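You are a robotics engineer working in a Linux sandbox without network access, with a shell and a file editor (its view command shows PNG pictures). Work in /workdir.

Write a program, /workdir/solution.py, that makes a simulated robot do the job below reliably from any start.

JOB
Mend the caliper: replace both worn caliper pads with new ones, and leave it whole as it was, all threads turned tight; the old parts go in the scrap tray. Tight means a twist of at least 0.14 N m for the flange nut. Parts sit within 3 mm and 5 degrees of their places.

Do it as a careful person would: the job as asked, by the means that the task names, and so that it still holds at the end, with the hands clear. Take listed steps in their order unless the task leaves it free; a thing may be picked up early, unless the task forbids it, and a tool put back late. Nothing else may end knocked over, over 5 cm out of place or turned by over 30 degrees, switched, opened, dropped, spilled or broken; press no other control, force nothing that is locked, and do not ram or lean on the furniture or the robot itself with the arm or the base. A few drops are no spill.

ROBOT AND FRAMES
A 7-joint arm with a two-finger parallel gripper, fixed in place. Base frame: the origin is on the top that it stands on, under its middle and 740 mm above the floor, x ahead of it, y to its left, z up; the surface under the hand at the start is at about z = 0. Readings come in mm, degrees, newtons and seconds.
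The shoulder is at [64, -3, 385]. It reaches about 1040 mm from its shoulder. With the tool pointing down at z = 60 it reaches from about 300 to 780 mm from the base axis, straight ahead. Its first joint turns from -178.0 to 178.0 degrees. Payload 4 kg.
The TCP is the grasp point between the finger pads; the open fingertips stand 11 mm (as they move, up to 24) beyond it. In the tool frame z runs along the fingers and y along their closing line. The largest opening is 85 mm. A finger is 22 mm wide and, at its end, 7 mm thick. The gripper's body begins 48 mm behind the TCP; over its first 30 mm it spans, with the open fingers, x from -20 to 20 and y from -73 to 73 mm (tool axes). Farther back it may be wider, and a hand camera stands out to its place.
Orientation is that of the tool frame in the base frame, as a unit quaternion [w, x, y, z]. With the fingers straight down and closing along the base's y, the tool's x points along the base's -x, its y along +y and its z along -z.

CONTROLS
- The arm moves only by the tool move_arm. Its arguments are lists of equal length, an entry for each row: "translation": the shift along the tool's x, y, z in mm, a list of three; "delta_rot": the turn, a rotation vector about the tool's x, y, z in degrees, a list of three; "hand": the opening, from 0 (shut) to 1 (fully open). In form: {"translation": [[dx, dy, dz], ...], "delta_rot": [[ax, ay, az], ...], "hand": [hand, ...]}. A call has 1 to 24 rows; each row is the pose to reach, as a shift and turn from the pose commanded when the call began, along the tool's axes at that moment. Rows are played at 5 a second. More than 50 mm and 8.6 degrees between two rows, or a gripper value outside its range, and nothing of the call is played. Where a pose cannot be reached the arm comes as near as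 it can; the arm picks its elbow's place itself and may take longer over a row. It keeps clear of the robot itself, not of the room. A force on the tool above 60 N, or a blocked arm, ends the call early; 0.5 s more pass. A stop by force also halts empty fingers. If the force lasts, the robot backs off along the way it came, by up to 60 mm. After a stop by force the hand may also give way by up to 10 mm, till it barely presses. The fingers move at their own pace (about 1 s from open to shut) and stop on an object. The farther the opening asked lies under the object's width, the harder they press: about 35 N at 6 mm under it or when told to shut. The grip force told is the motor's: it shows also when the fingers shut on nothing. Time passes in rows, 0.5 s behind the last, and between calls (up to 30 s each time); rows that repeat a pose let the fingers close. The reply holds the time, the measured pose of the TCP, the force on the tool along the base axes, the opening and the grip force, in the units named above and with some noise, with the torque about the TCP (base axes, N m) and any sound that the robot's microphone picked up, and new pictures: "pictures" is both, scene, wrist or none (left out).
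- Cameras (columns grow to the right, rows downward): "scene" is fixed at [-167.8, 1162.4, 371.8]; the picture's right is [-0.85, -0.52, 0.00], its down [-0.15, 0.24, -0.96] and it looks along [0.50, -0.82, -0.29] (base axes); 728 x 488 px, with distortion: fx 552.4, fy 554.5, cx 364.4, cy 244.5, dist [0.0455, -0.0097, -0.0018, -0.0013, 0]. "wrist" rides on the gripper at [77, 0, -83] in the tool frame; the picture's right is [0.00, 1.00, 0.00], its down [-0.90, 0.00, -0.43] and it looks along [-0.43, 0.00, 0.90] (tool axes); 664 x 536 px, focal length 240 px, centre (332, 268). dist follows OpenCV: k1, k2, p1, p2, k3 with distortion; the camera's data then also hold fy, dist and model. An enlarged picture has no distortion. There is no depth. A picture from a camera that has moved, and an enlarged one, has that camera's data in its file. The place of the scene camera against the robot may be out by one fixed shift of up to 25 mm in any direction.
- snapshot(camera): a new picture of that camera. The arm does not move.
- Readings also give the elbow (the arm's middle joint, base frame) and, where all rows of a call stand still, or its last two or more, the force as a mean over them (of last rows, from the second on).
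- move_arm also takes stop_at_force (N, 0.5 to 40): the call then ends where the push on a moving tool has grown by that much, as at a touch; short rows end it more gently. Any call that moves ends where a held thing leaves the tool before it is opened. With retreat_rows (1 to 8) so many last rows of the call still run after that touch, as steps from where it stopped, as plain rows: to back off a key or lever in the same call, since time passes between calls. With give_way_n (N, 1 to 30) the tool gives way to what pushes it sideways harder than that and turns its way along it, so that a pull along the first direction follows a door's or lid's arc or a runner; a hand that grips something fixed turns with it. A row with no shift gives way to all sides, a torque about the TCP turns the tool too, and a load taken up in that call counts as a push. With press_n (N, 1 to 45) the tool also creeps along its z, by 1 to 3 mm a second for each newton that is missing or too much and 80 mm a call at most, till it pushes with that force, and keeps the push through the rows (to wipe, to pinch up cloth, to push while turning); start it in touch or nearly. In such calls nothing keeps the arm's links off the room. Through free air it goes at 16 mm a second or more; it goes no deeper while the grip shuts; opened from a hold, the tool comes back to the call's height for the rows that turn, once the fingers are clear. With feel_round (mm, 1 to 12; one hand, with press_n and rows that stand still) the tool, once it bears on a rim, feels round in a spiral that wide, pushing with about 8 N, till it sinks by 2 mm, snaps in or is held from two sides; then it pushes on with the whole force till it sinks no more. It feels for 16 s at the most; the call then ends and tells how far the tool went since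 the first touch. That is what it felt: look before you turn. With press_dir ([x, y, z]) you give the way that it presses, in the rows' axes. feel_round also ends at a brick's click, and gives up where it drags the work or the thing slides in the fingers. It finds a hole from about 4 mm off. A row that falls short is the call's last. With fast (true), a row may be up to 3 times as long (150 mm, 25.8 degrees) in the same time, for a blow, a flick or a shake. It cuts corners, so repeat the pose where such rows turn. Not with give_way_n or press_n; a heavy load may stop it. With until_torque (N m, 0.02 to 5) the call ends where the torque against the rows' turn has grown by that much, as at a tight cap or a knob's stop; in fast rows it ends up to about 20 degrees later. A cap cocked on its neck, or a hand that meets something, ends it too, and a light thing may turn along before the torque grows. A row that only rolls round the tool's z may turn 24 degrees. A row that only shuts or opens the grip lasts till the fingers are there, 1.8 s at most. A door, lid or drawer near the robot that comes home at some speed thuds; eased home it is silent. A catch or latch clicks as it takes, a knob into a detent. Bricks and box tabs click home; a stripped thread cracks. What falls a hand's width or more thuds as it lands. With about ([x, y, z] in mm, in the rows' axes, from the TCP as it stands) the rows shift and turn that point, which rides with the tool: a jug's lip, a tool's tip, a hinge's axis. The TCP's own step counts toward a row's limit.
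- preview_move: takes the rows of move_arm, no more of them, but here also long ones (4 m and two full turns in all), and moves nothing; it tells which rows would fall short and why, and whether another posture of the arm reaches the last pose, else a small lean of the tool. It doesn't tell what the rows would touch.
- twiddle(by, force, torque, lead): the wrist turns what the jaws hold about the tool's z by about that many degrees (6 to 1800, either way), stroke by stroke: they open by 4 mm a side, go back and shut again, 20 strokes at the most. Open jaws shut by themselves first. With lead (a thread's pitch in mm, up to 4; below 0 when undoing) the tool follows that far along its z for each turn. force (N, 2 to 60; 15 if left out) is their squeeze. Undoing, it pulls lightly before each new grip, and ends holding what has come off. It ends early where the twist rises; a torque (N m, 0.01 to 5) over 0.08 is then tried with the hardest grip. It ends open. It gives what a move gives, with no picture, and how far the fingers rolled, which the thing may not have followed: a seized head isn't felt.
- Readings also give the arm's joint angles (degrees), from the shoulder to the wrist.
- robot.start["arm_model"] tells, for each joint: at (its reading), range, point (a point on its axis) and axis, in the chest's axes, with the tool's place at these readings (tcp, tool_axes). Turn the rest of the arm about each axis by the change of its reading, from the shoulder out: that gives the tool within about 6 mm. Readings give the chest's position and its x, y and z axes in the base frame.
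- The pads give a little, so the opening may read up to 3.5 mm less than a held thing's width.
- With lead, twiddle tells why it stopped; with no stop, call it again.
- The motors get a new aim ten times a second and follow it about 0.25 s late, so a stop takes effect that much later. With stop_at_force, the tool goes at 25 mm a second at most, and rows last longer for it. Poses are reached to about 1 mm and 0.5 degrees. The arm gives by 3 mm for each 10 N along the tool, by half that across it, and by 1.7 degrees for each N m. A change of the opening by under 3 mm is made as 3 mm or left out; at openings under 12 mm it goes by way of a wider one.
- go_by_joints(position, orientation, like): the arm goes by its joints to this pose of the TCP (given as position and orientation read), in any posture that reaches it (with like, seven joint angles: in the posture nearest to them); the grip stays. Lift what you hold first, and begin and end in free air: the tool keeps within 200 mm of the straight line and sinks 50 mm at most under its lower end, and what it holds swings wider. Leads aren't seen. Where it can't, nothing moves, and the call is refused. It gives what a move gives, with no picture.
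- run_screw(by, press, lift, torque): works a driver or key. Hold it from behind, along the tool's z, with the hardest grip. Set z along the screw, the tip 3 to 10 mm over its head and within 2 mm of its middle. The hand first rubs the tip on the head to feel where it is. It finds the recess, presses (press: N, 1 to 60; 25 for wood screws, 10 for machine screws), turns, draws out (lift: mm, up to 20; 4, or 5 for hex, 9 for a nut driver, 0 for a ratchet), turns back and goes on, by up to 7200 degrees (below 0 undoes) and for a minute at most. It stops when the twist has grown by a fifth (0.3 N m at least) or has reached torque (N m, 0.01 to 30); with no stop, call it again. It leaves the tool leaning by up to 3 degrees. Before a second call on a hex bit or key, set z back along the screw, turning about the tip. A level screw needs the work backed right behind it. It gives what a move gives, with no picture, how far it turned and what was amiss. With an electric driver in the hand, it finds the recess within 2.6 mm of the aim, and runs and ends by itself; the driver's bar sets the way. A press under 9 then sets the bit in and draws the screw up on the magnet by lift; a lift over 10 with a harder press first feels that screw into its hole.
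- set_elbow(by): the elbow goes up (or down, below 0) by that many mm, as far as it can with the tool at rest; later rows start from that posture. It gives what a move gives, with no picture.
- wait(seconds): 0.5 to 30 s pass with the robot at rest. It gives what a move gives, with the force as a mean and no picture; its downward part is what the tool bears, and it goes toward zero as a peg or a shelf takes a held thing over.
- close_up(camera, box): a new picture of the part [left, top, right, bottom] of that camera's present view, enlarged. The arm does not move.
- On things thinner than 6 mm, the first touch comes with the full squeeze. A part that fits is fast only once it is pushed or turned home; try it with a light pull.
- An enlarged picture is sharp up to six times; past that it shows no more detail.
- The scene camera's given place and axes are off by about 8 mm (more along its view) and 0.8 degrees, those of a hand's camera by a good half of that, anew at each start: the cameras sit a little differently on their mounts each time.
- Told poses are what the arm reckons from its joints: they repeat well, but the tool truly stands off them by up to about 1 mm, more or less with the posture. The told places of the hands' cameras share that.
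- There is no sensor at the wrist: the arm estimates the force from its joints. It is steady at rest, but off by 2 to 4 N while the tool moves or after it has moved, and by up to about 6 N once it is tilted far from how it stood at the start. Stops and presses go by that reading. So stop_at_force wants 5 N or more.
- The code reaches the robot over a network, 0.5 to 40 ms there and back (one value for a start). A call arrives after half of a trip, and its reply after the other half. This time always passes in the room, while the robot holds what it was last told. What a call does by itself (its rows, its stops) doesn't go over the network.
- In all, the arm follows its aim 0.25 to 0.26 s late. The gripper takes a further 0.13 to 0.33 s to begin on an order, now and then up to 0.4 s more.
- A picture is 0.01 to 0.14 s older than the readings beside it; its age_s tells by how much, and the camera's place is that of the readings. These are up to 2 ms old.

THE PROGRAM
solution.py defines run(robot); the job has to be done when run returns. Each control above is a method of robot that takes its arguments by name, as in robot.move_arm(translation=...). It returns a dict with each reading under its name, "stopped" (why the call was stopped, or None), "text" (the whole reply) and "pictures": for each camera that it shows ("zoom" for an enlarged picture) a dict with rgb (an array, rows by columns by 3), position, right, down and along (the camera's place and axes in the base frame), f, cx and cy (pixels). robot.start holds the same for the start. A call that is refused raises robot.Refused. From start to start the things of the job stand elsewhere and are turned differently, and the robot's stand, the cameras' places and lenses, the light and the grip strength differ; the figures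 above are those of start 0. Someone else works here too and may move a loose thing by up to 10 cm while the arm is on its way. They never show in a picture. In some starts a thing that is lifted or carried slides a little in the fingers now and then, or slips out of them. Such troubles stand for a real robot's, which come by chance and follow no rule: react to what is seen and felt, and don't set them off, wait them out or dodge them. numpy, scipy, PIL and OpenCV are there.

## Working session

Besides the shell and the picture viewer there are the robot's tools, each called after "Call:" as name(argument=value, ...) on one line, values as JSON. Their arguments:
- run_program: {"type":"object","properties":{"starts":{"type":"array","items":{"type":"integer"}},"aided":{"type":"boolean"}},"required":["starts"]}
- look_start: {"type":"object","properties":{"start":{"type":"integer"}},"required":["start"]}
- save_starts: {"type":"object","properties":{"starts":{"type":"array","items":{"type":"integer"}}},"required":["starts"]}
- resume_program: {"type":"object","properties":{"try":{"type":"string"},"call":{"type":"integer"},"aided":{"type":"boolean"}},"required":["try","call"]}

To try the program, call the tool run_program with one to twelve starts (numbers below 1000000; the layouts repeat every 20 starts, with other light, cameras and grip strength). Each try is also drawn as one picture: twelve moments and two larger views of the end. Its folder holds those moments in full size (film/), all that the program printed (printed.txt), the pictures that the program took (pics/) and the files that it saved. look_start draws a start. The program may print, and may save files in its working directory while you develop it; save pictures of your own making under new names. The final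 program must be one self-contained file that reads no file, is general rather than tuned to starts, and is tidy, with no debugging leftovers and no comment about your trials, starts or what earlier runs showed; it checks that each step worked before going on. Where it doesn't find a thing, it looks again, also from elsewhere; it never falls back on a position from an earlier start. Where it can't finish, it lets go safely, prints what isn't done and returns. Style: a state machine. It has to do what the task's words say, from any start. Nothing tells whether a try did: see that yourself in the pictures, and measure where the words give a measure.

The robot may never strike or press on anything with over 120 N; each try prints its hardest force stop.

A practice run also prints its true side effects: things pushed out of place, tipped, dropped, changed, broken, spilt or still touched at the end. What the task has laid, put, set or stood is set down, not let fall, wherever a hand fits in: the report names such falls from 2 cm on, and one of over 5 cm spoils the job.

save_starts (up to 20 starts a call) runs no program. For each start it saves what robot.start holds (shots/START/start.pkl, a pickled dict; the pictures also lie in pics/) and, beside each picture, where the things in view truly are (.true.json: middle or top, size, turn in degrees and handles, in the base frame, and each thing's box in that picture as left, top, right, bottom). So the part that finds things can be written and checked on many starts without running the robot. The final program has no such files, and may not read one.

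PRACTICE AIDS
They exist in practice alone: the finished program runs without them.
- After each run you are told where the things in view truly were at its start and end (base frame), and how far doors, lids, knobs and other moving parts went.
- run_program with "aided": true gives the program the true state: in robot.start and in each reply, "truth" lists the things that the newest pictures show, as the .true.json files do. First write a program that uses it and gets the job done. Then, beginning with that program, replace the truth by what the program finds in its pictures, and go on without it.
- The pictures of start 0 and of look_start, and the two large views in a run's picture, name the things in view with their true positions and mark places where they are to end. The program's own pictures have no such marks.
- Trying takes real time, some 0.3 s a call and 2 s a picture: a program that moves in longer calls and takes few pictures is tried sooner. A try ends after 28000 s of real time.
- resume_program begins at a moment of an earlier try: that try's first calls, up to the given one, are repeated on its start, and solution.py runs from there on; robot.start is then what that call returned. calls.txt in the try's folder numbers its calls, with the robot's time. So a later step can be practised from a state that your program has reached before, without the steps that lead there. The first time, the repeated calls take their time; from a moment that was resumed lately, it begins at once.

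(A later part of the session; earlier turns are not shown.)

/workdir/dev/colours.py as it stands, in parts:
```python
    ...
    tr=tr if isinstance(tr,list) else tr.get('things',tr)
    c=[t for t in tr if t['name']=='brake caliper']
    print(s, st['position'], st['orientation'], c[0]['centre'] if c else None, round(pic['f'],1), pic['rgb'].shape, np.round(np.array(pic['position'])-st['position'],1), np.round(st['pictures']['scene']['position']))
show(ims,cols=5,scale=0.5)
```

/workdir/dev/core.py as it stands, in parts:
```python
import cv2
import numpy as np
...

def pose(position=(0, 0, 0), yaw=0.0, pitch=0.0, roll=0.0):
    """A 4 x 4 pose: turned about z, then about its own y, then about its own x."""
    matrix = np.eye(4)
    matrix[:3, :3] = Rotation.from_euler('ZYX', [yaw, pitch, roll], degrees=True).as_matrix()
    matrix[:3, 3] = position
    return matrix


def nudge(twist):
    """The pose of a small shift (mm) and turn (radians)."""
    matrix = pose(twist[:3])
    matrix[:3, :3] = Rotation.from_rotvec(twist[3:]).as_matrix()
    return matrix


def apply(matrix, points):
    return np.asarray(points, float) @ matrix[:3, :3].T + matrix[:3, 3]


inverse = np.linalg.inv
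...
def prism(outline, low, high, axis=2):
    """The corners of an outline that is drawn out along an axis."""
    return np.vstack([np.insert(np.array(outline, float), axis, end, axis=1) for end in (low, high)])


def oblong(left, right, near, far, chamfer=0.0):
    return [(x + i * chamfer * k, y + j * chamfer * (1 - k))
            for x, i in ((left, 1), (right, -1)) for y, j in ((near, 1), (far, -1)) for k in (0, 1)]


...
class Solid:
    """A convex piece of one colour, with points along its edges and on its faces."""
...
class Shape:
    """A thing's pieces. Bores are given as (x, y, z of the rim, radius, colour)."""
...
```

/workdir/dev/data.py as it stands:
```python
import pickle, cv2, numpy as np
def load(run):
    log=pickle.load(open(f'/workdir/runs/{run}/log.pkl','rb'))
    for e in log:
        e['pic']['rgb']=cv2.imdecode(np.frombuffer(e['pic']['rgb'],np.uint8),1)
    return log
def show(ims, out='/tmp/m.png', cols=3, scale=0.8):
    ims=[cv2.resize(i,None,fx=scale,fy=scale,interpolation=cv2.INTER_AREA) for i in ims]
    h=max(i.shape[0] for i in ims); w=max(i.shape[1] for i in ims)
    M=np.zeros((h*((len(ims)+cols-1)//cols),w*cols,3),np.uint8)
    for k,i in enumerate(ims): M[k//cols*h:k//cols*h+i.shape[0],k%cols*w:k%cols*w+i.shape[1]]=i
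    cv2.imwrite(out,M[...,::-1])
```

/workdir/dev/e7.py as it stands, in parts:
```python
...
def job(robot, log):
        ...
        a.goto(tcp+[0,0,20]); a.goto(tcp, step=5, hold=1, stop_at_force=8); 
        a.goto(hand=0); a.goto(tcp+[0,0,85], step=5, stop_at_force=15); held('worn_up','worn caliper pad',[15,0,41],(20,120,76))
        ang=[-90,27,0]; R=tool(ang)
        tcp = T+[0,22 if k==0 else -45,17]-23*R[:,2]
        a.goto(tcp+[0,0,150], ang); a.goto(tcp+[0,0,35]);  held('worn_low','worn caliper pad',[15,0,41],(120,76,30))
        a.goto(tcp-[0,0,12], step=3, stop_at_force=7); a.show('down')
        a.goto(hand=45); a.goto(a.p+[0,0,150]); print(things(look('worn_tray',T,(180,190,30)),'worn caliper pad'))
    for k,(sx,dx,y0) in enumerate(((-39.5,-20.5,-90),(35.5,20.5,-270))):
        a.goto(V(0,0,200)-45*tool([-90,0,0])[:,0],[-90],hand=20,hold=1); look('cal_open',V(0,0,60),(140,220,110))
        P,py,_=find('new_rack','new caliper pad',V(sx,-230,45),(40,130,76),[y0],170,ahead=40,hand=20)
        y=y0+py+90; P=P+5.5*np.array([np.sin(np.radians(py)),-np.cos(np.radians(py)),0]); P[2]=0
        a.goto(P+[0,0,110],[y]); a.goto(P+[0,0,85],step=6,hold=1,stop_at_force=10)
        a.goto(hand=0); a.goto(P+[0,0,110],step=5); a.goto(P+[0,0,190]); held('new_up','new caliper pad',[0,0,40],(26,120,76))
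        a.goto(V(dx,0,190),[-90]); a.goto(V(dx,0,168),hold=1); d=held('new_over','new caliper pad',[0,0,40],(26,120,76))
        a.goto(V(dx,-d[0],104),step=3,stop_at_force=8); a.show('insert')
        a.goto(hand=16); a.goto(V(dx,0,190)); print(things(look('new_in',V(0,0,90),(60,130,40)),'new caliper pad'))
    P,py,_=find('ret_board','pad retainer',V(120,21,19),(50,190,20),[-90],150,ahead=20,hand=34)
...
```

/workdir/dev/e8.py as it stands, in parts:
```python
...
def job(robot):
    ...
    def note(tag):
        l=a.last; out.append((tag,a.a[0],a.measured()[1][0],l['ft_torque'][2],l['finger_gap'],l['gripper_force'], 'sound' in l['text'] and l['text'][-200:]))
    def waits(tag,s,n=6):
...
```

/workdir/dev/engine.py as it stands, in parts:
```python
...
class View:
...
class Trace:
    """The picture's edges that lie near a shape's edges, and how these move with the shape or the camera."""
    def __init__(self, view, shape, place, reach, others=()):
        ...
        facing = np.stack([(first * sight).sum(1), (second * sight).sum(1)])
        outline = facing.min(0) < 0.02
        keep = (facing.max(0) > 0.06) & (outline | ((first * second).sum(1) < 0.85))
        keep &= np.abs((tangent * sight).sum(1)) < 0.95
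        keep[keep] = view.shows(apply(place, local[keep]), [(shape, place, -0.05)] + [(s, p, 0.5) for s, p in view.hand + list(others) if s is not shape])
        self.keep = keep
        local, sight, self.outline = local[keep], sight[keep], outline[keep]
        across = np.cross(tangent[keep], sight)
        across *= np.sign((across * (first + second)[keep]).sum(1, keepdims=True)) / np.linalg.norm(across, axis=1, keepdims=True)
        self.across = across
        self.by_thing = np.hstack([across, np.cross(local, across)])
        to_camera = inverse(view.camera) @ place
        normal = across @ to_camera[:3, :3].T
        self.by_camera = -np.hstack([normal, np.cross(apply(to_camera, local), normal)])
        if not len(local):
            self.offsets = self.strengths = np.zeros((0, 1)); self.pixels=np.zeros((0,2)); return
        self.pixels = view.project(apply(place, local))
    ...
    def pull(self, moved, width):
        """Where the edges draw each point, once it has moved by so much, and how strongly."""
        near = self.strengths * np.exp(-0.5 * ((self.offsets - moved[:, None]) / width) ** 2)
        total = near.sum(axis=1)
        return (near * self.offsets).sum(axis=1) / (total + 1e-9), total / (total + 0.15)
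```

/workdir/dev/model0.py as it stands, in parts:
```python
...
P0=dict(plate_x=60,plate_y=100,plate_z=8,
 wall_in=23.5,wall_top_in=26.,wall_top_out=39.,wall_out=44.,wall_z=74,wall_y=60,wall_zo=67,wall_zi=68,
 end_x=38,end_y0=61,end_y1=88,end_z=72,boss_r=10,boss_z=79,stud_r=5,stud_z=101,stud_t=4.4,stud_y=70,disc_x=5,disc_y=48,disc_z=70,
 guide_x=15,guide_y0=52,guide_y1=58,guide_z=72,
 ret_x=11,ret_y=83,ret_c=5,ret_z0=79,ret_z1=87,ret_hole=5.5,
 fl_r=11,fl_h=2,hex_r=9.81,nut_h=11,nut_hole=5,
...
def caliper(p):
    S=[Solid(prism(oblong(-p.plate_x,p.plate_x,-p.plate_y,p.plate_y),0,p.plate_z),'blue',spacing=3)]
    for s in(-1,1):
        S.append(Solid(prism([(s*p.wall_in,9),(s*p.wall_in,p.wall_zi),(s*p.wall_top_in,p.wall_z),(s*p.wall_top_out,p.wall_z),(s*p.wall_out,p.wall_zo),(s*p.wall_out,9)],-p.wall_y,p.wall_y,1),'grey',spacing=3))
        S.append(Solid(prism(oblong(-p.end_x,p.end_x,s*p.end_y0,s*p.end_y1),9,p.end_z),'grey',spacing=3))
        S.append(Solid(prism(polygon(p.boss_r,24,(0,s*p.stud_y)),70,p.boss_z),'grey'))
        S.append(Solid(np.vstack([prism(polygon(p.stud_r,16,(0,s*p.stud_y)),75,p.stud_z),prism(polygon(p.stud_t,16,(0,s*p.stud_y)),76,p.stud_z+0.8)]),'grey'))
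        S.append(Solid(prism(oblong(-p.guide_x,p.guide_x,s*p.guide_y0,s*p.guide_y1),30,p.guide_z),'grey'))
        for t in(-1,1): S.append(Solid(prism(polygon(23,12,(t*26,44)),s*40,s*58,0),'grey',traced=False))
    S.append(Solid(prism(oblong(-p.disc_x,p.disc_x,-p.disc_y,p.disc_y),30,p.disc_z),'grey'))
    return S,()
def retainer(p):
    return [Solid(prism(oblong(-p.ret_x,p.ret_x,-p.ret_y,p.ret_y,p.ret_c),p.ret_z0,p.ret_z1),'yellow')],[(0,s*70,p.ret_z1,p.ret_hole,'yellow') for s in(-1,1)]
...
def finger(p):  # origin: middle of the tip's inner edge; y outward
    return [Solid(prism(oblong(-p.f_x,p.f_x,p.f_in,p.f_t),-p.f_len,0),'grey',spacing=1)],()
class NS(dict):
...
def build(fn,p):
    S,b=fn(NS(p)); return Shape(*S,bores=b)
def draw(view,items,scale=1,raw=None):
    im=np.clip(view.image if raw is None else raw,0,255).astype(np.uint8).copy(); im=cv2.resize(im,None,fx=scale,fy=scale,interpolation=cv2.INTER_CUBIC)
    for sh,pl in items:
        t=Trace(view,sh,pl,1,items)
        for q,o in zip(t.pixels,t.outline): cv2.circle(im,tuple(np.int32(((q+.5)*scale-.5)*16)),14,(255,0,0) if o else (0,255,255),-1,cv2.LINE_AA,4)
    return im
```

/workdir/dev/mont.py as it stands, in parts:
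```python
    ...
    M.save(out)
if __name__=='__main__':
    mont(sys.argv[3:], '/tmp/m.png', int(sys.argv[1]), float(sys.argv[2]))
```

View /tmp/m.png

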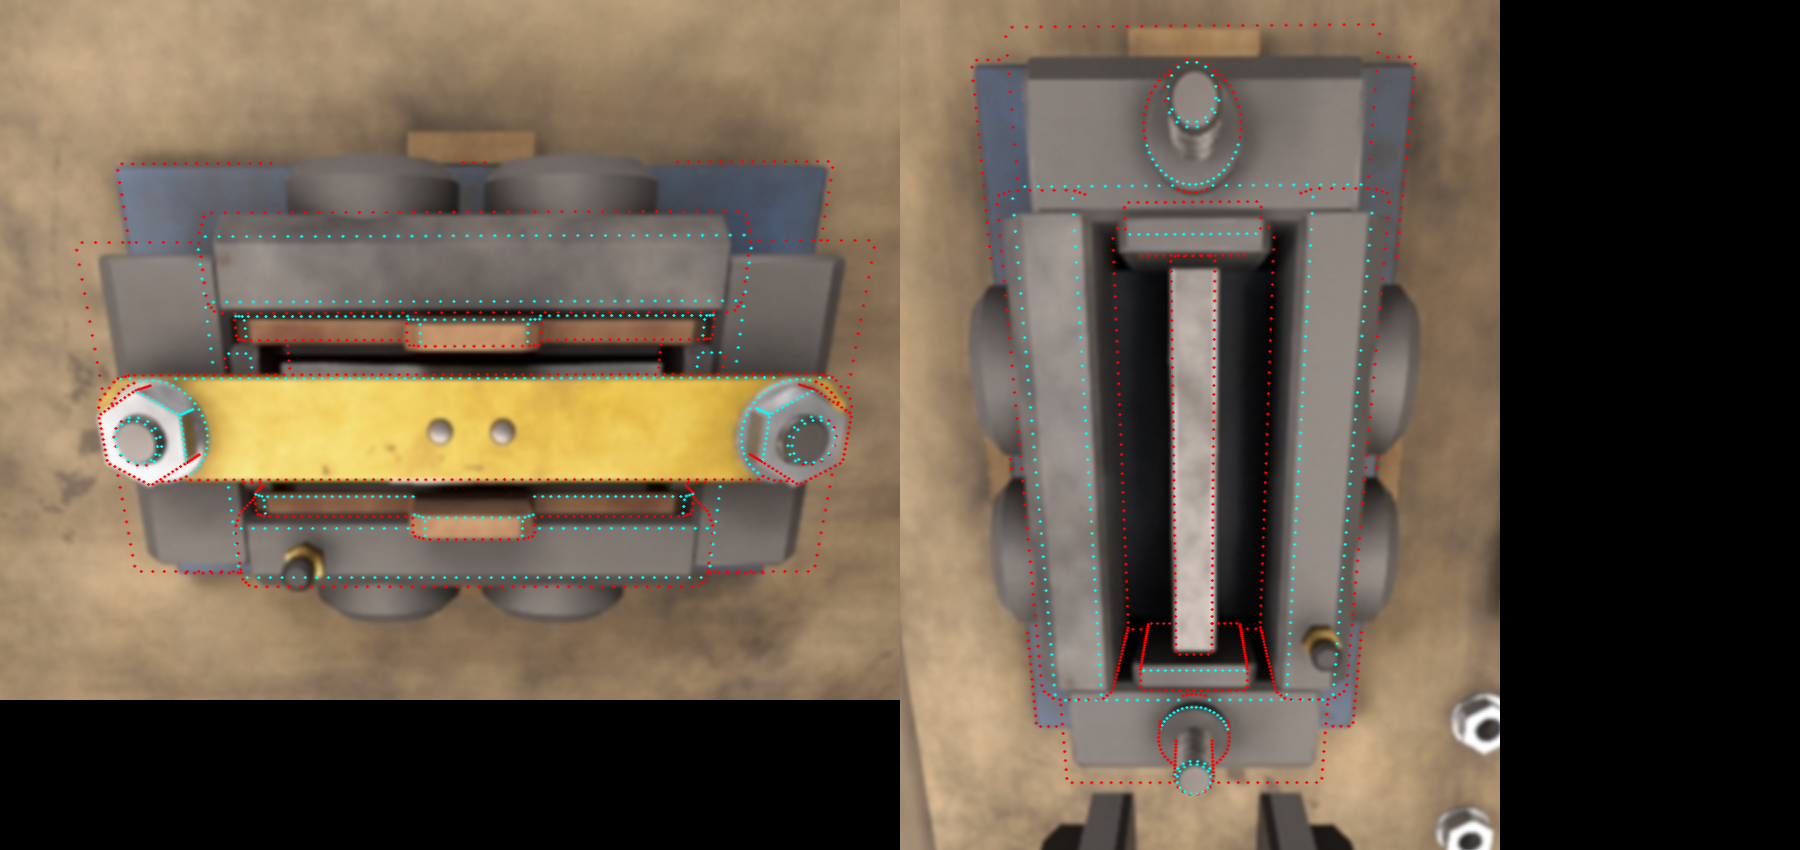

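```bash
cd /workdir/dev; cat > geo2.py <<'EOF'
from model0 import *
from data import *
import sys, json, os
def qpose(r):
    q=r['orientation']; M=pose(r['position']); M[:3,:3]=Rotation.from_quat([q[1],q[2],q[3],q[0]]).as_matrix(); return M
def dshape(fn,p,keys):
    sh=build(fn,p); S,b=fn(NS(p)); nb=24*len(b); pts=sh.edges[:len(sh.edges)-nb]
    C=sh.corners; d=C[None]-pts[:,0,None]; al=(d*pts[:,1,None]).sum(2); on=np.linalg.norm(d-al[...,None]*pts[:,1,None],axis=2)<1e-5
    ia=np.where(on&(al<0),al,-1e9).argmax(1); ib=np.where(on&(al>0),al,1e9).argmin(1); r=np.arange(len(pts)); t=(-al[r,ia]/(al[r,ib]-al[r,ia]))[:,None]
    D=np.zeros((len(sh.edges),3,len(keys)))
    for k,key in enumerate(keys):
        q=dict(p); q[key]+=0.01; s2=build(fn,q); dc=(s2.corners-C)/0.01
        if not dc.any() and 'hole' not in key: continue
        D[:len(pts),:,k]=dc[ia]*(1-t)+dc[ib]*t
        if nb: D[len(pts):,:,k]=(s2.edges[-nb:,0]-sh.edges[-nb:,0])/0.01
    return sh,D
def tip(gap,p): return p['tip0']-57.15+np.sqrt(57.15**2-(gap/2-p['tipc'])**2)
def fingerposes(r,p):
    T=qpose(r); g=r['finger_gap']
    return [T@pose(yaw=y)@pose([0,g/2,tip(g,p)]) for y in(0,180)]
if __name__=='__main__':
    p=dict(P0); p.update(end_x=35,end_y1=83,wall_y=57,end_y0=57.5,guide_y0=49,guide_y1=55.5,disc_y=46,tip0=24,tipc=6.3,wall_z=74,end_z=72)
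    state={}
    if os.path.exists('geo.pkl'): p0,state=pickle.load(open('geo.pkl','rb')); p.update(p0)
    exec(sys.argv[2] if len(sys.argv)>2 else '')
    keys=[k for k in p if k not in('stud_y','tip85','tip50','tip20','f_r','ret_z1','pad_x','pad_z','lin_y','lin_z0','lin_z1','lin_t')]; K=len(keys)
    runs={s:load(f'009_start{s}') for s in range(1,9)}
    for reach in eval(sys.argv[1]):
        M={f.__name__:dshape(f,p,keys) for f in(caliper,retainer,nut,worn,finger)}
        traces=[]
        for si,(s,L) in enumerate(runs.items()):
            c=[t for t in L[0]['truth'] if t['name']=='brake caliper'][0]['centre']
            st=state.setdefault(s,dict(mount=np.eye(4),C=pose([c[0],c[1],12]),C0=pose([c[0],c[1],12]))); C=st['C']; seen={}
            for e in L:
                tag=e['tag']; seen[tag]=seen.get(tag,0)+1; n=seen[tag]
                it=[('caliper',np.eye(4))]; N=[('nut',pose([0,y,87])) for y in(70,-70)]; W=[('worn',pose([x,0,28])) for x in(20.5,-20.5)]; R=[('retainer',np.eye(4))]
                if tag=='cal' or tag=='nut_on' and n==1: it+=R+N+W
                elif tag=='nut_on': it+=R+N[:1]+W
                elif tag=='ret_on': it+=R+W
                elif tag=='worn_in': it+=W[:3-n]
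                elif tag=='cal_open' and n==1: pass
                elif tag=='fingers': it=[]
                else: continue
                F=fingerposes(e['reply'],p)
                v=View(e['pic'],st['mount']); things=[(M[n_][0],C@l) for n_,l in it]; ft=[(M['finger'][0],f) for f in F]
                block=Shape(Solid(prism(oblong(-12,12,6,25),-80,-7),'x',traced=False),Solid(prism(oblong(-11,11,0,7),-40,0),'x'))
                v.hand=[(block,f) for f in F]
                for (n_,l),(sh,pl) in zip(it,things):
                    t=Trace(v,sh,pl,reach,things)
                    if not len(t.pixels): continue
                    loc=apply(l,sh.edges[t.keep,0]); ac=t.across@l[:3,:3].T
                    J=np.zeros((len(loc),K+12)); J[:,:K]=np.einsum('ni,nik->nk',t.across,M[n_][1][t.keep]); J[:,K:K+6]=t.by_camera; J[:,K+6:]=np.hstack([ac,np.cross(loc,ac)])
                    traces.append((si,t,J,n_))
                v.hand=[]
                if tag in('fingers','nut_on'):
                  for sh,pl in ft:
                    t=Trace(v,sh,pl,reach)
                    if not len(t.pixels): continue
                    J=np.zeros((len(t.pixels),K+12)); J[:,:K]=np.einsum('ni,nik->nk',t.across,M['finger'][1][t.keep]); J[:,K:K+6]=t.by_camera
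                    g=e['reply']['finger_gap']; J[:,keys.index('tip0')]=t.across[:,2]; J[:,keys.index('tipc')]=t.across[:,2]*(tip(g,{**p,'tipc':p['tipc']+.01})-tip(g,p))/.01
                    traces.append((si,t,J,'finger'))
        x=np.zeros(K+12*8); prior=np.r_[np.full(K,1.0*reach),np.tile([5,5,5,.01,.01,.01,.3,.3,.1,.0005,.0005,.002],8)]; x0=np.zeros_like(x)
        for si,s in enumerate(runs):
            for o,Mx in((0,state[s]['mount']),(6,inverse(state[s]['C0'])@state[s]['C'])): x0[K+12*si+o:K+12*si+o+6]=np.r_[Mx[:3,3],Rotation.from_matrix(Mx[:3,:3]).as_rotvec()]
        for width in np.geomspace(reach/2,reach/5,6):
            H=np.diag(1/prior**2); g=-x0/prior**2; res={}
            for si,t,J,n_ in traces:
                ix=np.r_[:K,K+12*si:K+12*si+12]; d,w=t.pull(J@x[ix],width); H[np.ix_(ix,ix)]+=J.T@(J*w[:,None]); g[ix]+=J.T@(w*d)
                res.setdefault(n_,[]).append((w.sum(),(w*(d-J@x[ix])**2).sum(),len(w)))
            x=np.linalg.solve(H,g)
        for k,key in enumerate(keys): p[key]=float(p[key]+x[k])
        for si,s in enumerate(runs): state[s]['mount']=state[s]['mount']@nudge(x[K+12*si:][:6]); state[s]['C']=state[s]['C']@nudge(x[K+12*si+6:][:6])
        print(reach,{k:(round(np.sum(v,0)[0]/np.sum(v,0)[2],2),round(np.sqrt(np.sum(v,0)[1]/np.sum(v,0)[0]),2)) for k,v in res.items()})
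    print({k:round(v,1) for k,v in p.items()})
    for s in runs:
        m=state[s]['mount']; d=inverse(state[s]['C0'])@state[s]['C']
        print(s,np.round(m[:3,3],2),np.round(Rotation.from_matrix(m[:3,:3]).as_rotvec(degrees=True),2),np.round(d[:3,3],2),np.round(Rotation.from_matrix(d[:3,:3]).as_rotvec(degrees=True),2))
    pickle.dump((p,state),open('geo.pkl','wb'))
EOF
sed -i 's/^import cv2$/import cv2/' core.py; echo "np.set_printoptions(legacy='1.25',suppress=True,linewidth=200)" >> model0.py
time python3 geo2.py "(8,6,4,4,3,2,2,1.5,1.5,1,1)"
cat > geo3.py <<'EOF'
from geo2 import *
p,state=pickle.load(open('geo.pkl','rb'))
s=3; L=load(f'009_start{s}'); C=state[s]['C']; m=state[s]['mount']
cal,ret,nu,wo,fi=[build(f,p) for f in(caliper,retainer,nut,worn,finger)]
items=[(cal,C),(ret,C),(nu,C@pose([0,70,87])),(nu,C@pose([0,-70,87])),(wo,C@pose([-20.5,0,28])),(wo,C@pose([20.5,0,28]))]
F=lambda i:[(fi,f) for f in fingerposes(L[i]['reply'],p)]
D=lambda i,it,k:draw(View(L[i]['pic'],m),it,k)
show([D(28,items[:1],2)[170:970,340:1140],D(19,items[:1]+items[4:],1.3),D(9,items+F(9),1.3),D(6,F(6),1.3)],cols=2,scale=1)
EOF
python3 geo3.py
```

```text
8 {'caliper': (0.66, 0.64), 'retainer': (0.7, 0.65), 'nut': (0.7, 0.56), 'worn': (0.69, 0.65), 'finger': (0.67, 0.68)}
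6 {'caliper': (0.66, 0.45), 'retainer': (0.7, 0.57), 'nut': (0.7, 0.4), 'worn': (0.71, 0.4), 'finger': (0.66, 0.61)}
4 {'caliper': (0.6, 0.34), 'retainer': (0.69, 0.38), 'nut': (0.65, 0.35), 'worn': (0.64, 0.38), 'finger': (0.66, 0.37)}
4 {'caliper': (0.61, 0.34), 'retainer': (0.7, 0.37), 'nut': (0.65, 0.35), 'worn': (0.65, 0.37), 'finger': (0.67, 0.36)}
3 {'caliper': (0.57, 0.3), 'retainer': (0.67, 0.29), 'nut': (0.57, 0.35), 'worn': (0.62, 0.32), 'finger': (0.61, 0.3)}
2 {'caliper': (0.5, 0.25), 'retainer': (0.63, 0.23), 'nut': (0.5, 0.3), 'worn': (0.55, 0.28), 'finger': (0.52, 0.27)}
2 {'caliper': (0.51, 0.25), 'retainer': (0.63, 0.23), 'nut': (0.5, 0.3), 'worn': (0.55, 0.28), 'finger': (0.52, 0.26)}
1.5 {'caliper': (0.46, 0.22), 'retainer': (0.59, 0.21), 'nut': (0.43, 0.26), 'worn': (0.49, 0.24), 'finger': (0.45, 0.24)}
1.5 {'caliper': (0.46, 0.22), 'retainer': (0.59, 0.21), 'nut': (0.42, 0.26), 'worn': (0.49, 0.23), 'finger': (0.45, 0.24)}
1 {'caliper': (0.38, 0.18), 'retainer': (0.51, 0.17), 'nut': (0.33, 0.2), 'worn': (0.41, 0.18), 'finger': (0.34, 0.18)}
1 {'caliper': (0.38, 0.18), 'retainer': (0.51, 0.17), 'nut': (0.33, 0.2), 'worn': (0.41, 0.18), 'finger': (0.34, 0.18)}
{'plate_x': 59.6, 'plate_y': 99.6, 'plate_z': 10.5, 'wall_in': 23.6, 'wall_top_in': 22.3, 'wall_top_out': 42.1, 'wall_out': 44.2, 'wall_z': 76.5, 'wall_y': 56.2, 'wall_zo': 64.0, 'wall_zi': 74.5, 'end_x': 35.7, 'end_y0': 57.5, 'end_y1': 82.5, 'end_z': 74.5, 'boss_r': 10.1, 'boss_z': 79.8, 'stud_r': 4.6, 'stud_z': 100.1, 'stud_t': 5.0, 'stud_y': 70, 'disc_x': 5.8, 'disc_y': 46.7, 'disc_z': 70.1, 'guide_x': 16.8, 'guide_y0': 49.4, 'guide_y1': 55.8, 'guide_z': 74.3, 'ret_x': 11.1, 'ret_y': 82.8, 'ret_c': 5.1, 'ret_z0': 88.0, 'ret_z1': 87, 'ret_hole': 3.6, 'fl_r': 11.2, 'fl_h': 1.9, 'hex_r': 11.8, 'nut_h':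 8.1, 'nut_hole': 5.0, 'pad_y': 55.4, 'pad_h': 44.6, 'pad_t': 3.1, 'pad_c': -0.0, 'pad_cb': 6.5, 'tab_y': 13.9, 'tab_h': 66.1, 'tab_c': 0.1, 'lin_y': 48, 'lin_z0': 2, 'lin_z1': 44, 'lin_t': 13.5, 'pad_x': 20.5, 'pad_z': 28, 'f_x': 12.2, 'f_t': 0.4, 'f_len': 39.7, 'f_in': 0.4, 'tip85': 11.0, 'tip50': 21.0, 'tip20': 24.0, 'f_r': 1.2, 'tip0': 23.3, 'tipc': 8.6}
1 [-1.11 -0.59 -4.42] [-0.44  0.28 -0.06] [ 0.18  0.89 -0.02] [ 0.    0.02 -0.08]
2 [-1.05  1.2   1.11] [-0.14 -0.04 -0.19] [ 0.64 -0.03 -0.08] [-0.01  0.01  0.06]
3 [-0.75  4.19 -3.34] [ 0.37 -0.09 -0.12] [ 0.29 -0.57  0.  ] [-0.    0.01  0.02]
4 [ 4.86  1.43 -5.46] [0.24 0.09 0.35] [0.22 0.65 0.11] [-0.    0.   -0.04]
5 [4.96 4.86 4.22] [0.33 0.17 0.57] [ 1.04  0.15 -0.04] [-0.    0.01 -0.04]
6 [ 0.7  -1.98 -2.8 ] [ 0.11  0.16 -0.18] [ 1.34 -0.21 -0.11] [ 0.01  0.02 -0.07]
7 [2.26 1.84 0.59] [0.15 0.37 0.32] [-0.27 -0.72  0.09] [ 0.   -0.    0.01]
8 [  3.05  -1.33 -13.24] [ 0.07 -0.19  0.1 ] [1.23 0.53 0.03] [0.   0.01 0.05]
real	1m34.505s
user	1m37.051s
sys	0m1.315s
```

View /tmp/m.png

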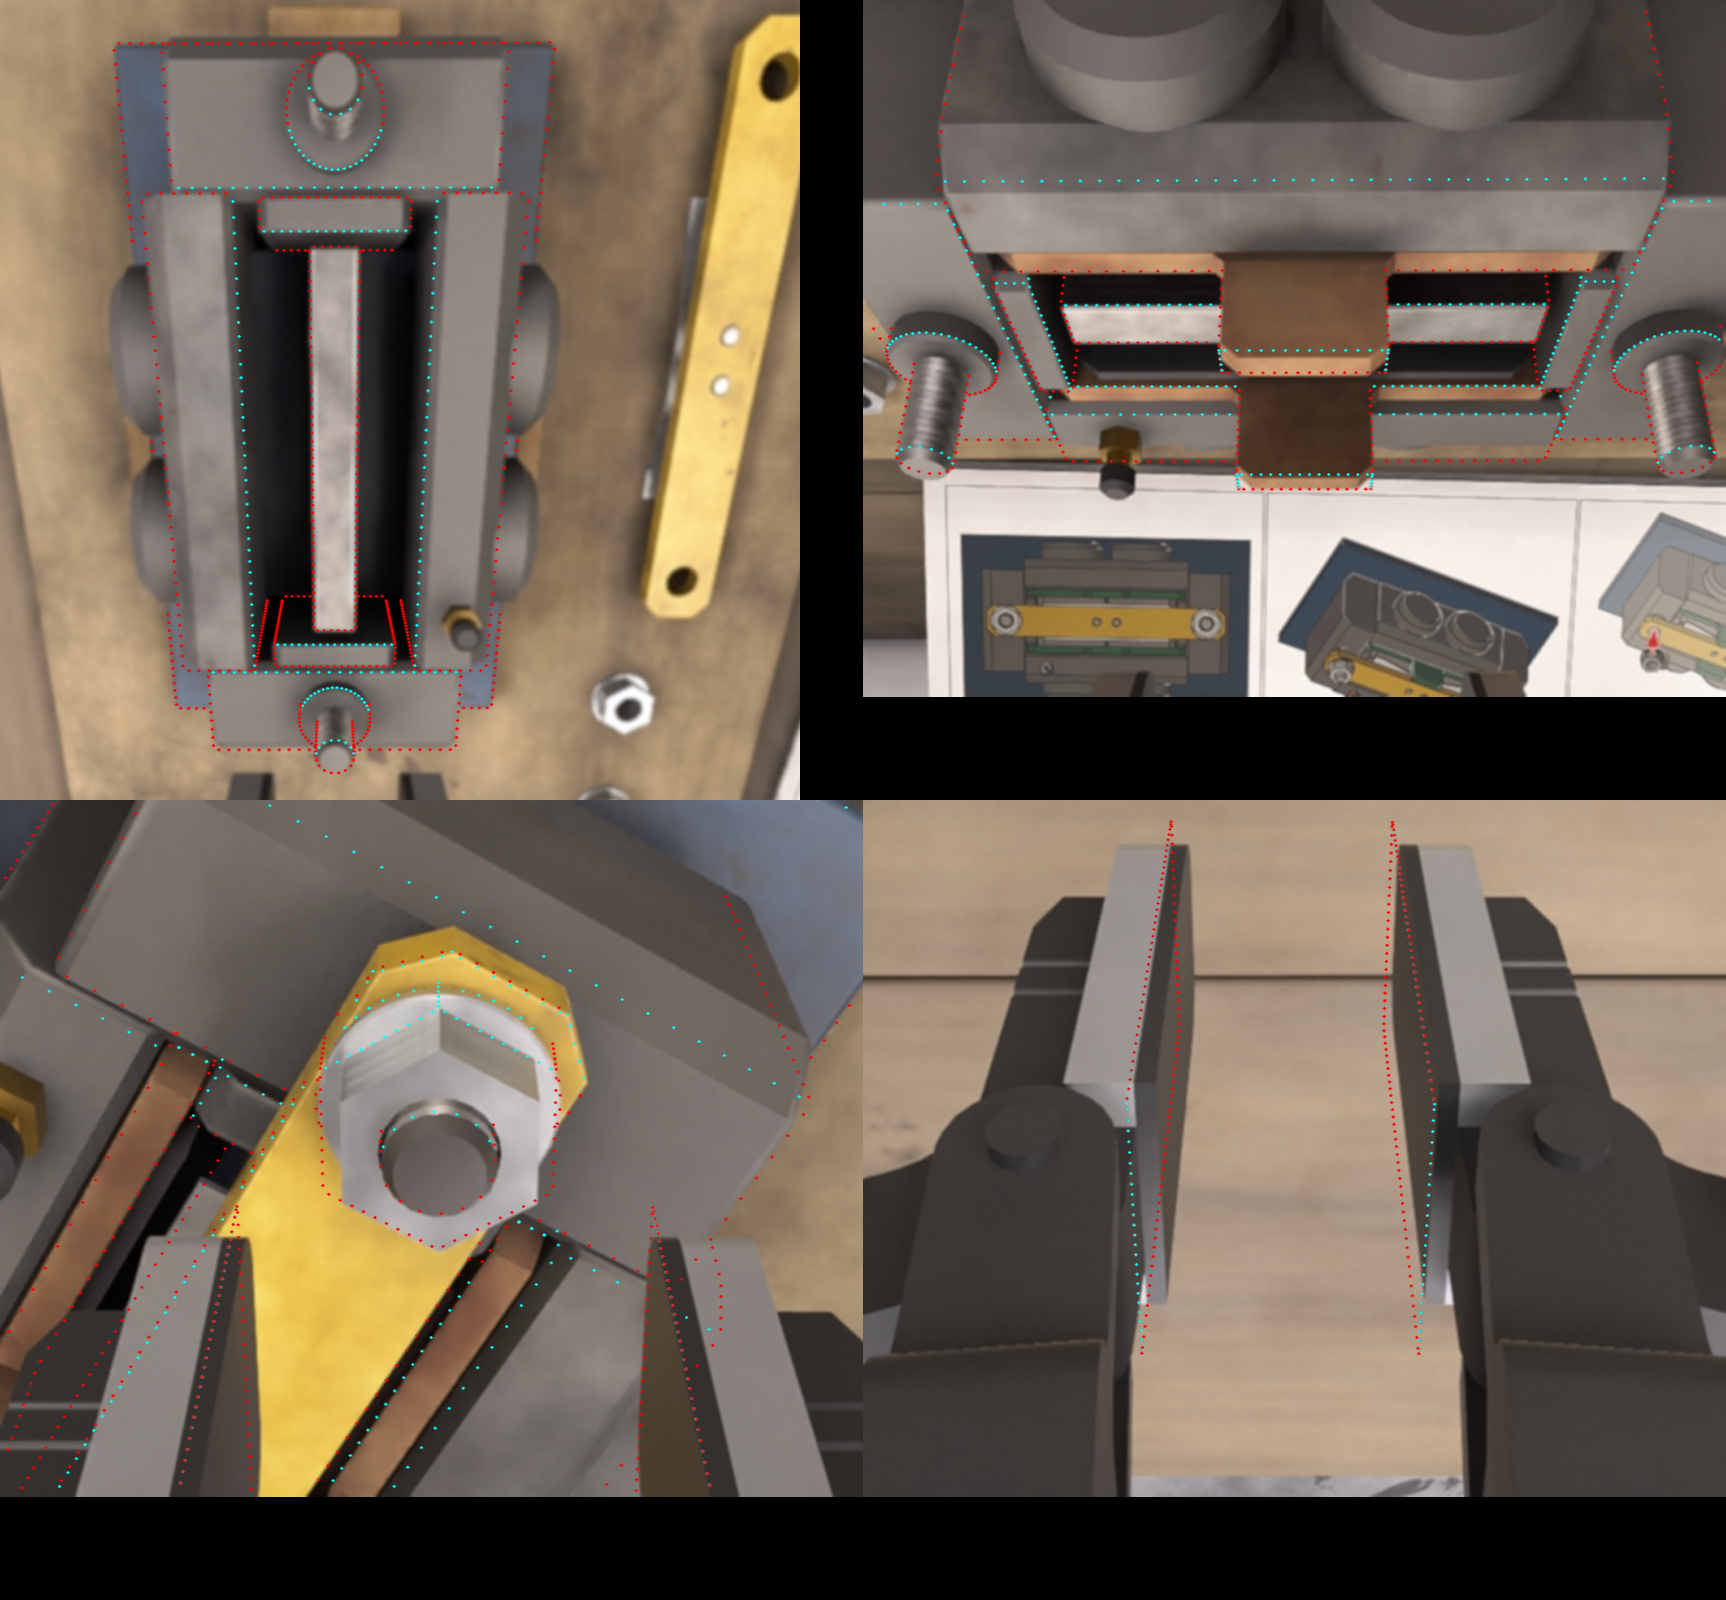

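```bash
cd /workdir/dev; rm geo.pkl; python3 - <<'EOF'
s=open('model0.py').read()
s=s.replace("S.append(Solid(prism(oblong(-p.end_x,p.end_x,s*p.end_y0,s*p.end_y1),9,p.end_z),'grey',spacing=3))",
"S.append(Solid(prism([(s*p.end_y0,9),(s*p.end_y0,p.end_z),(s*p.end_yt,p.end_z),(s*p.end_y1,p.end_zo),(s*p.end_y1,9)],-p.end_x,p.end_x,0),'grey',spacing=3))")
s=s.replace("return [Solid(prism(oblong(-p.f_x,p.f_x,p.f_in,p.f_t),-p.f_len,0),'grey',spacing=1)],()",
"return [Solid(prism(oblong(-p.f_x,p.f_x,p.f_in,p.f_r-0.15),-p.f_len,0),'grey',spacing=1),Solid(prism(oblong(-p.f_x,p.f_x,p.f_r,p.f_t),-p.f_len,0),'grey',spacing=1)],()")
open('model0.py','w').write(s)
s=open('geo2.py').read()
s=s.replace("p.update(end_x=35,end_y1=83,wall_y=57,end_y0=57.5,guide_y0=49,guide_y1=55.5,disc_y=46,tip0=24,tipc=6.3,wall_z=74,end_z=72)",
"p.update(plate_z=10,end_x=35,end_y1=84,end_yt=79,end_zo=68,wall_y=56.2,end_y0=57.5,guide_y0=49.5,guide_y1=55.5,guide_x=16.5,guide_z=74,disc_y=46.5,tip0=24,tipc=6.3,wall_z=76,end_z=74,wall_top_out=38,wall_top_in=25.5,wall_zo=67,wall_zi=71,f_t=7.5,f_r=1.3)")
s=s.replace("np.full(K,1.0*reach)","np.full(K,0.3 if reach<2.1 else 1e-4)").replace("'f_r',","")
s=s.replace("if tag in('fingers','nut_on'):","if tag in('fingers','nut_on') and reach<3.5:")
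open('geo2.py','w').write(s)
EOF
time python3 geo2.py "(10,6,4,3,3,2,1.5,1.5,1,1,0.7,0.7)" | tail -11; python3 geo3.py
```

```text
10 {'caliper': (nan, nan), 'retainer': (nan, nan), 'nut': (nan, nan), 'worn': (nan, nan)}/workdir/dev/engine.py:62: RuntimeWarning: divide by zero encountered in divide
  step = np.maximum(reach / 10, 0.7 / scale)
/workdir/dev/engine.py:64: RuntimeWarning: invalid value encountered in multiply
  colours = view.colours(self.pixels[:, None] + (step * ladder)[..., None] * stride[:, None] / 0.1)
/workdir/dev/engine.py:68: RuntimeWarning: invalid value encountered in multiply
  self.offsets = (ladder[3:-3] + 0.5 * (after - before) / np.maximum(2 * here - before - after, 1e-6) * peak) * step
/workdir/dev/engine.py:81: RuntimeWarning: invalid value encountered in multiply
  return (near * self.offsets).sum(axis=1) / (total + 1e-9), total / (total + 0.15)
Traceback (most recent call last):
  File "/workdir/dev/geo2.py", line 29, in <module>
    M={f.__name__:dshape(f,p,keys) for f in(caliper,retainer,nut,worn,finger)}
                  ~~~~~~^^^^^^^^^^
  File "/workdir/dev/geo2.py", line 7, in dshape
    sh=build(fn,p); S,b=fn(NS(p)); nb=24*len(b); pts=sh.edges[:len(sh.edges)-nb]
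  File "/workdir/dev/model0.py", line 37, in build
    S,b=fn(NS(p)); return Shape(*S,bores=b)
        ~~^^^^^^^
  File "/workdir/dev/model0.py", line 12, in caliper
    S=[Solid(prism(oblong(-p.plate_x,p.plate_x,-p.plate_y,p.plate_y),0,p.plate_z),'blue',spacing=3)]
       ~~~~~^^^^^^^^^^^^^^^^^^^^^^^^^^^^^^^^^^^^^^^^^^^^^^^^^^^^^^^^^^^^^^^^^^^^^^^^^^^^^^^^^^^^^^^
  File "/workdir/dev/core.py", line 53, in __init__
    hull = ConvexHull(self.corners)
  File "scipy/spatial/_qhull.pyx", line 2492, in scipy.spatial._qhull.ConvexHull.__init__
  File "scipy/spatial/_qhull.pyx", line 284, in scipy.spatial._qhull._Qhull.__init__
ValueError: Points cannot contain NaN

real	0m11.298s
user	0m11.342s
sys	0m0.474s
Traceback (most recent call last):
  File "/workdir/dev/geo3.py", line 2, in <module>
    p,state=pickle.load(open('geo.pkl','rb'))
                        ~~~~^^^^^^^^^^^^^^^^
FileNotFoundError: [Errno 2] No such file or directory: 'geo.pkl'
```

View /tmp/m.png

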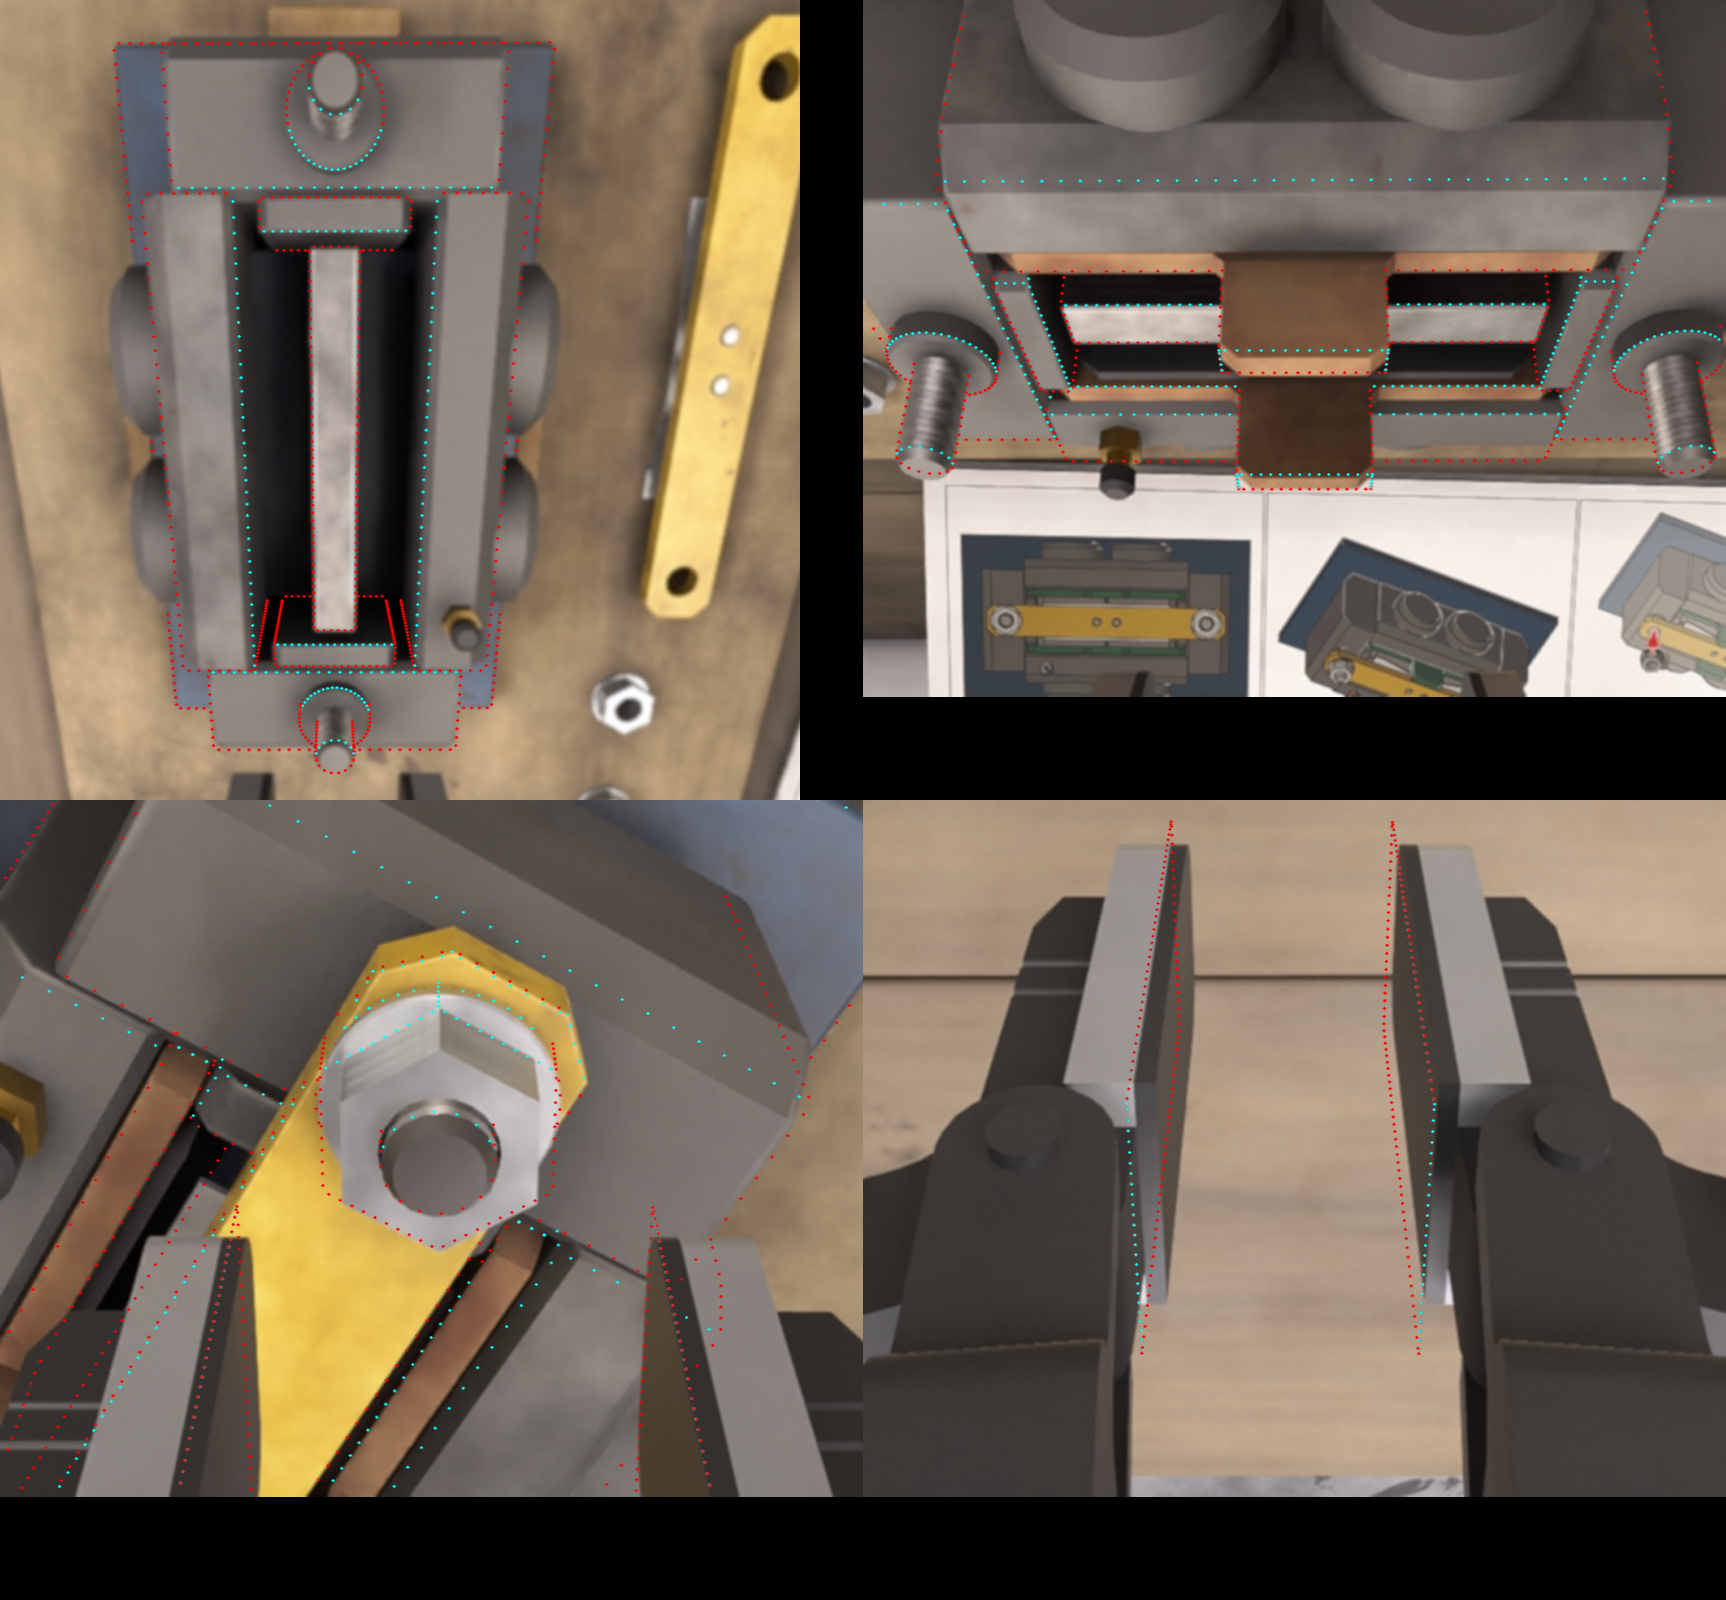

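```bash
cd /workdir/dev; sed -i 's/across \*= np.sign((across \* (first + second)\[keep\]).sum(1, keepdims=True))/across *= np.copysign(1, (across * (first + second)[keep]).sum(1, keepdims=True))/' engine.py
time python3 geo2.py "(10,6,4,3,3,2,1.5,1.5,1,1,0.7,0.7)" | tail -11; python3 geo3.py; python3 -c "
import cv2; i=cv2.imread('/tmp/m.png'); cv2.imwrite('/tmp/m.png',cv2.resize(i,None,fx=.8,fy=.8,interpolation=cv2.INTER_AREA))"
```

```text
0.7 {'caliper': (0.39, 0.12), 'retainer': (0.45, 0.13), 'nut': (0.4, 0.13), 'worn': (0.37, 0.13), 'finger': (0.23, 0.13)}
0.7 {'caliper': (0.39, 0.12), 'retainer': (0.45, 0.13), 'nut': (0.4, 0.13), 'worn': (0.36, 0.13), 'finger': (0.23, 0.14)}
{'plate_x': 59.7, 'plate_y': 99.7, 'plate_z': 10.0, 'wall_in': 23.2, 'wall_top_in': 24.8, 'wall_top_out': 38.1, 'wall_out': 44.0, 'wall_z': 74.4, 'wall_y': 56.6, 'wall_zo': 66.3, 'wall_zi': 70.5, 'end_x': 35.6, 'end_y0': 57.5, 'end_y1': 86.0, 'end_z': 74.2, 'boss_r': 10.1, 'boss_z': 79.5, 'stud_r': 4.9, 'stud_z': 99.7, 'stud_t': 5.0, 'stud_y': 70, 'disc_x': 5.8, 'disc_y': 46.7, 'disc_z': 69.9, 'guide_x': 16.7, 'guide_y0': 49.5, 'guide_y1': 55.9, 'guide_z': 73.8, 'ret_x': 11.2, 'ret_y': 83.0, 'ret_c': 5.1, 'ret_z0': 81.1, 'ret_z1': 87, 'ret_hole': 5.2, 'fl_r': 11.2, 'fl_h': 1.6, 'hex_r': 9.9, 'nut_h': 11.3, 'nut_hole': 5.0, 'pad_y': 55.0, 'pad_h': 44.4, 'pad_t': 3.1, 'pad_c': 3.9, 'pad_cb': 3.0, 'tab_y': 14.0, 'tab_h': 66.3, 'tab_c': 3.0, 'lin_y': 48, 'lin_z0': 2, 'lin_z1': 44, 'lin_t': 13.5, 'pad_x': 20.5, 'pad_z': 28, 'f_x': 11.9, 'f_t': 6.3, 'f_len': 38.0, 'f_in': 0.4, 'tip85': 11.0, 'tip50': 21.0, 'tip20': 24.0, 'f_r': 0.6, 'end_yt': 80.0, 'end_zo': 66.2, 'tip0': 23.0, 'tipc': 7.4}
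1 [-1.04 -0.77 -4.1 ] [-0.43  0.25 -0.02] [ 0.22  0.94 -0.01] [-0.    0.01 -0.11]
2 [-1.07  0.76  1.4 ] [-0.18 -0.05 -0.17] [ 0.63 -0.05 -0.11] [-0.01  0.01  0.05]
3 [-0.87  3.55 -3.29] [ 0.26 -0.08 -0.07] [ 0.32 -0.56 -0.01] [-0.   -0.   -0.01]
4 [ 4.91  0.81 -5.23] [0.15 0.1  0.32] [0.26 0.67 0.08] [-0.01  0.01 -0.01]
5 [4.9  4.86 4.39] [0.37 0.19 0.58] [1.04 0.16 0.05] [-0.    0.01 -0.04]
6 [ 0.46 -2.1  -2.61] [ 0.12  0.22 -0.16] [ 1.36 -0.2  -0.06] [ 0.01  0.01 -0.05]
7 [2.56 1.47 0.93] [0.11 0.31 0.27] [-0.23 -0.72  0.07] [ 0.   -0.    0.02]
8 [  2.98  -1.62 -13.04] [ 0.04 -0.16  0.09] [1.29 0.53 0.04] [0.   0.01 0.05]
real	1m44.210s
user	1m48.856s
sys	0m1.104s
```

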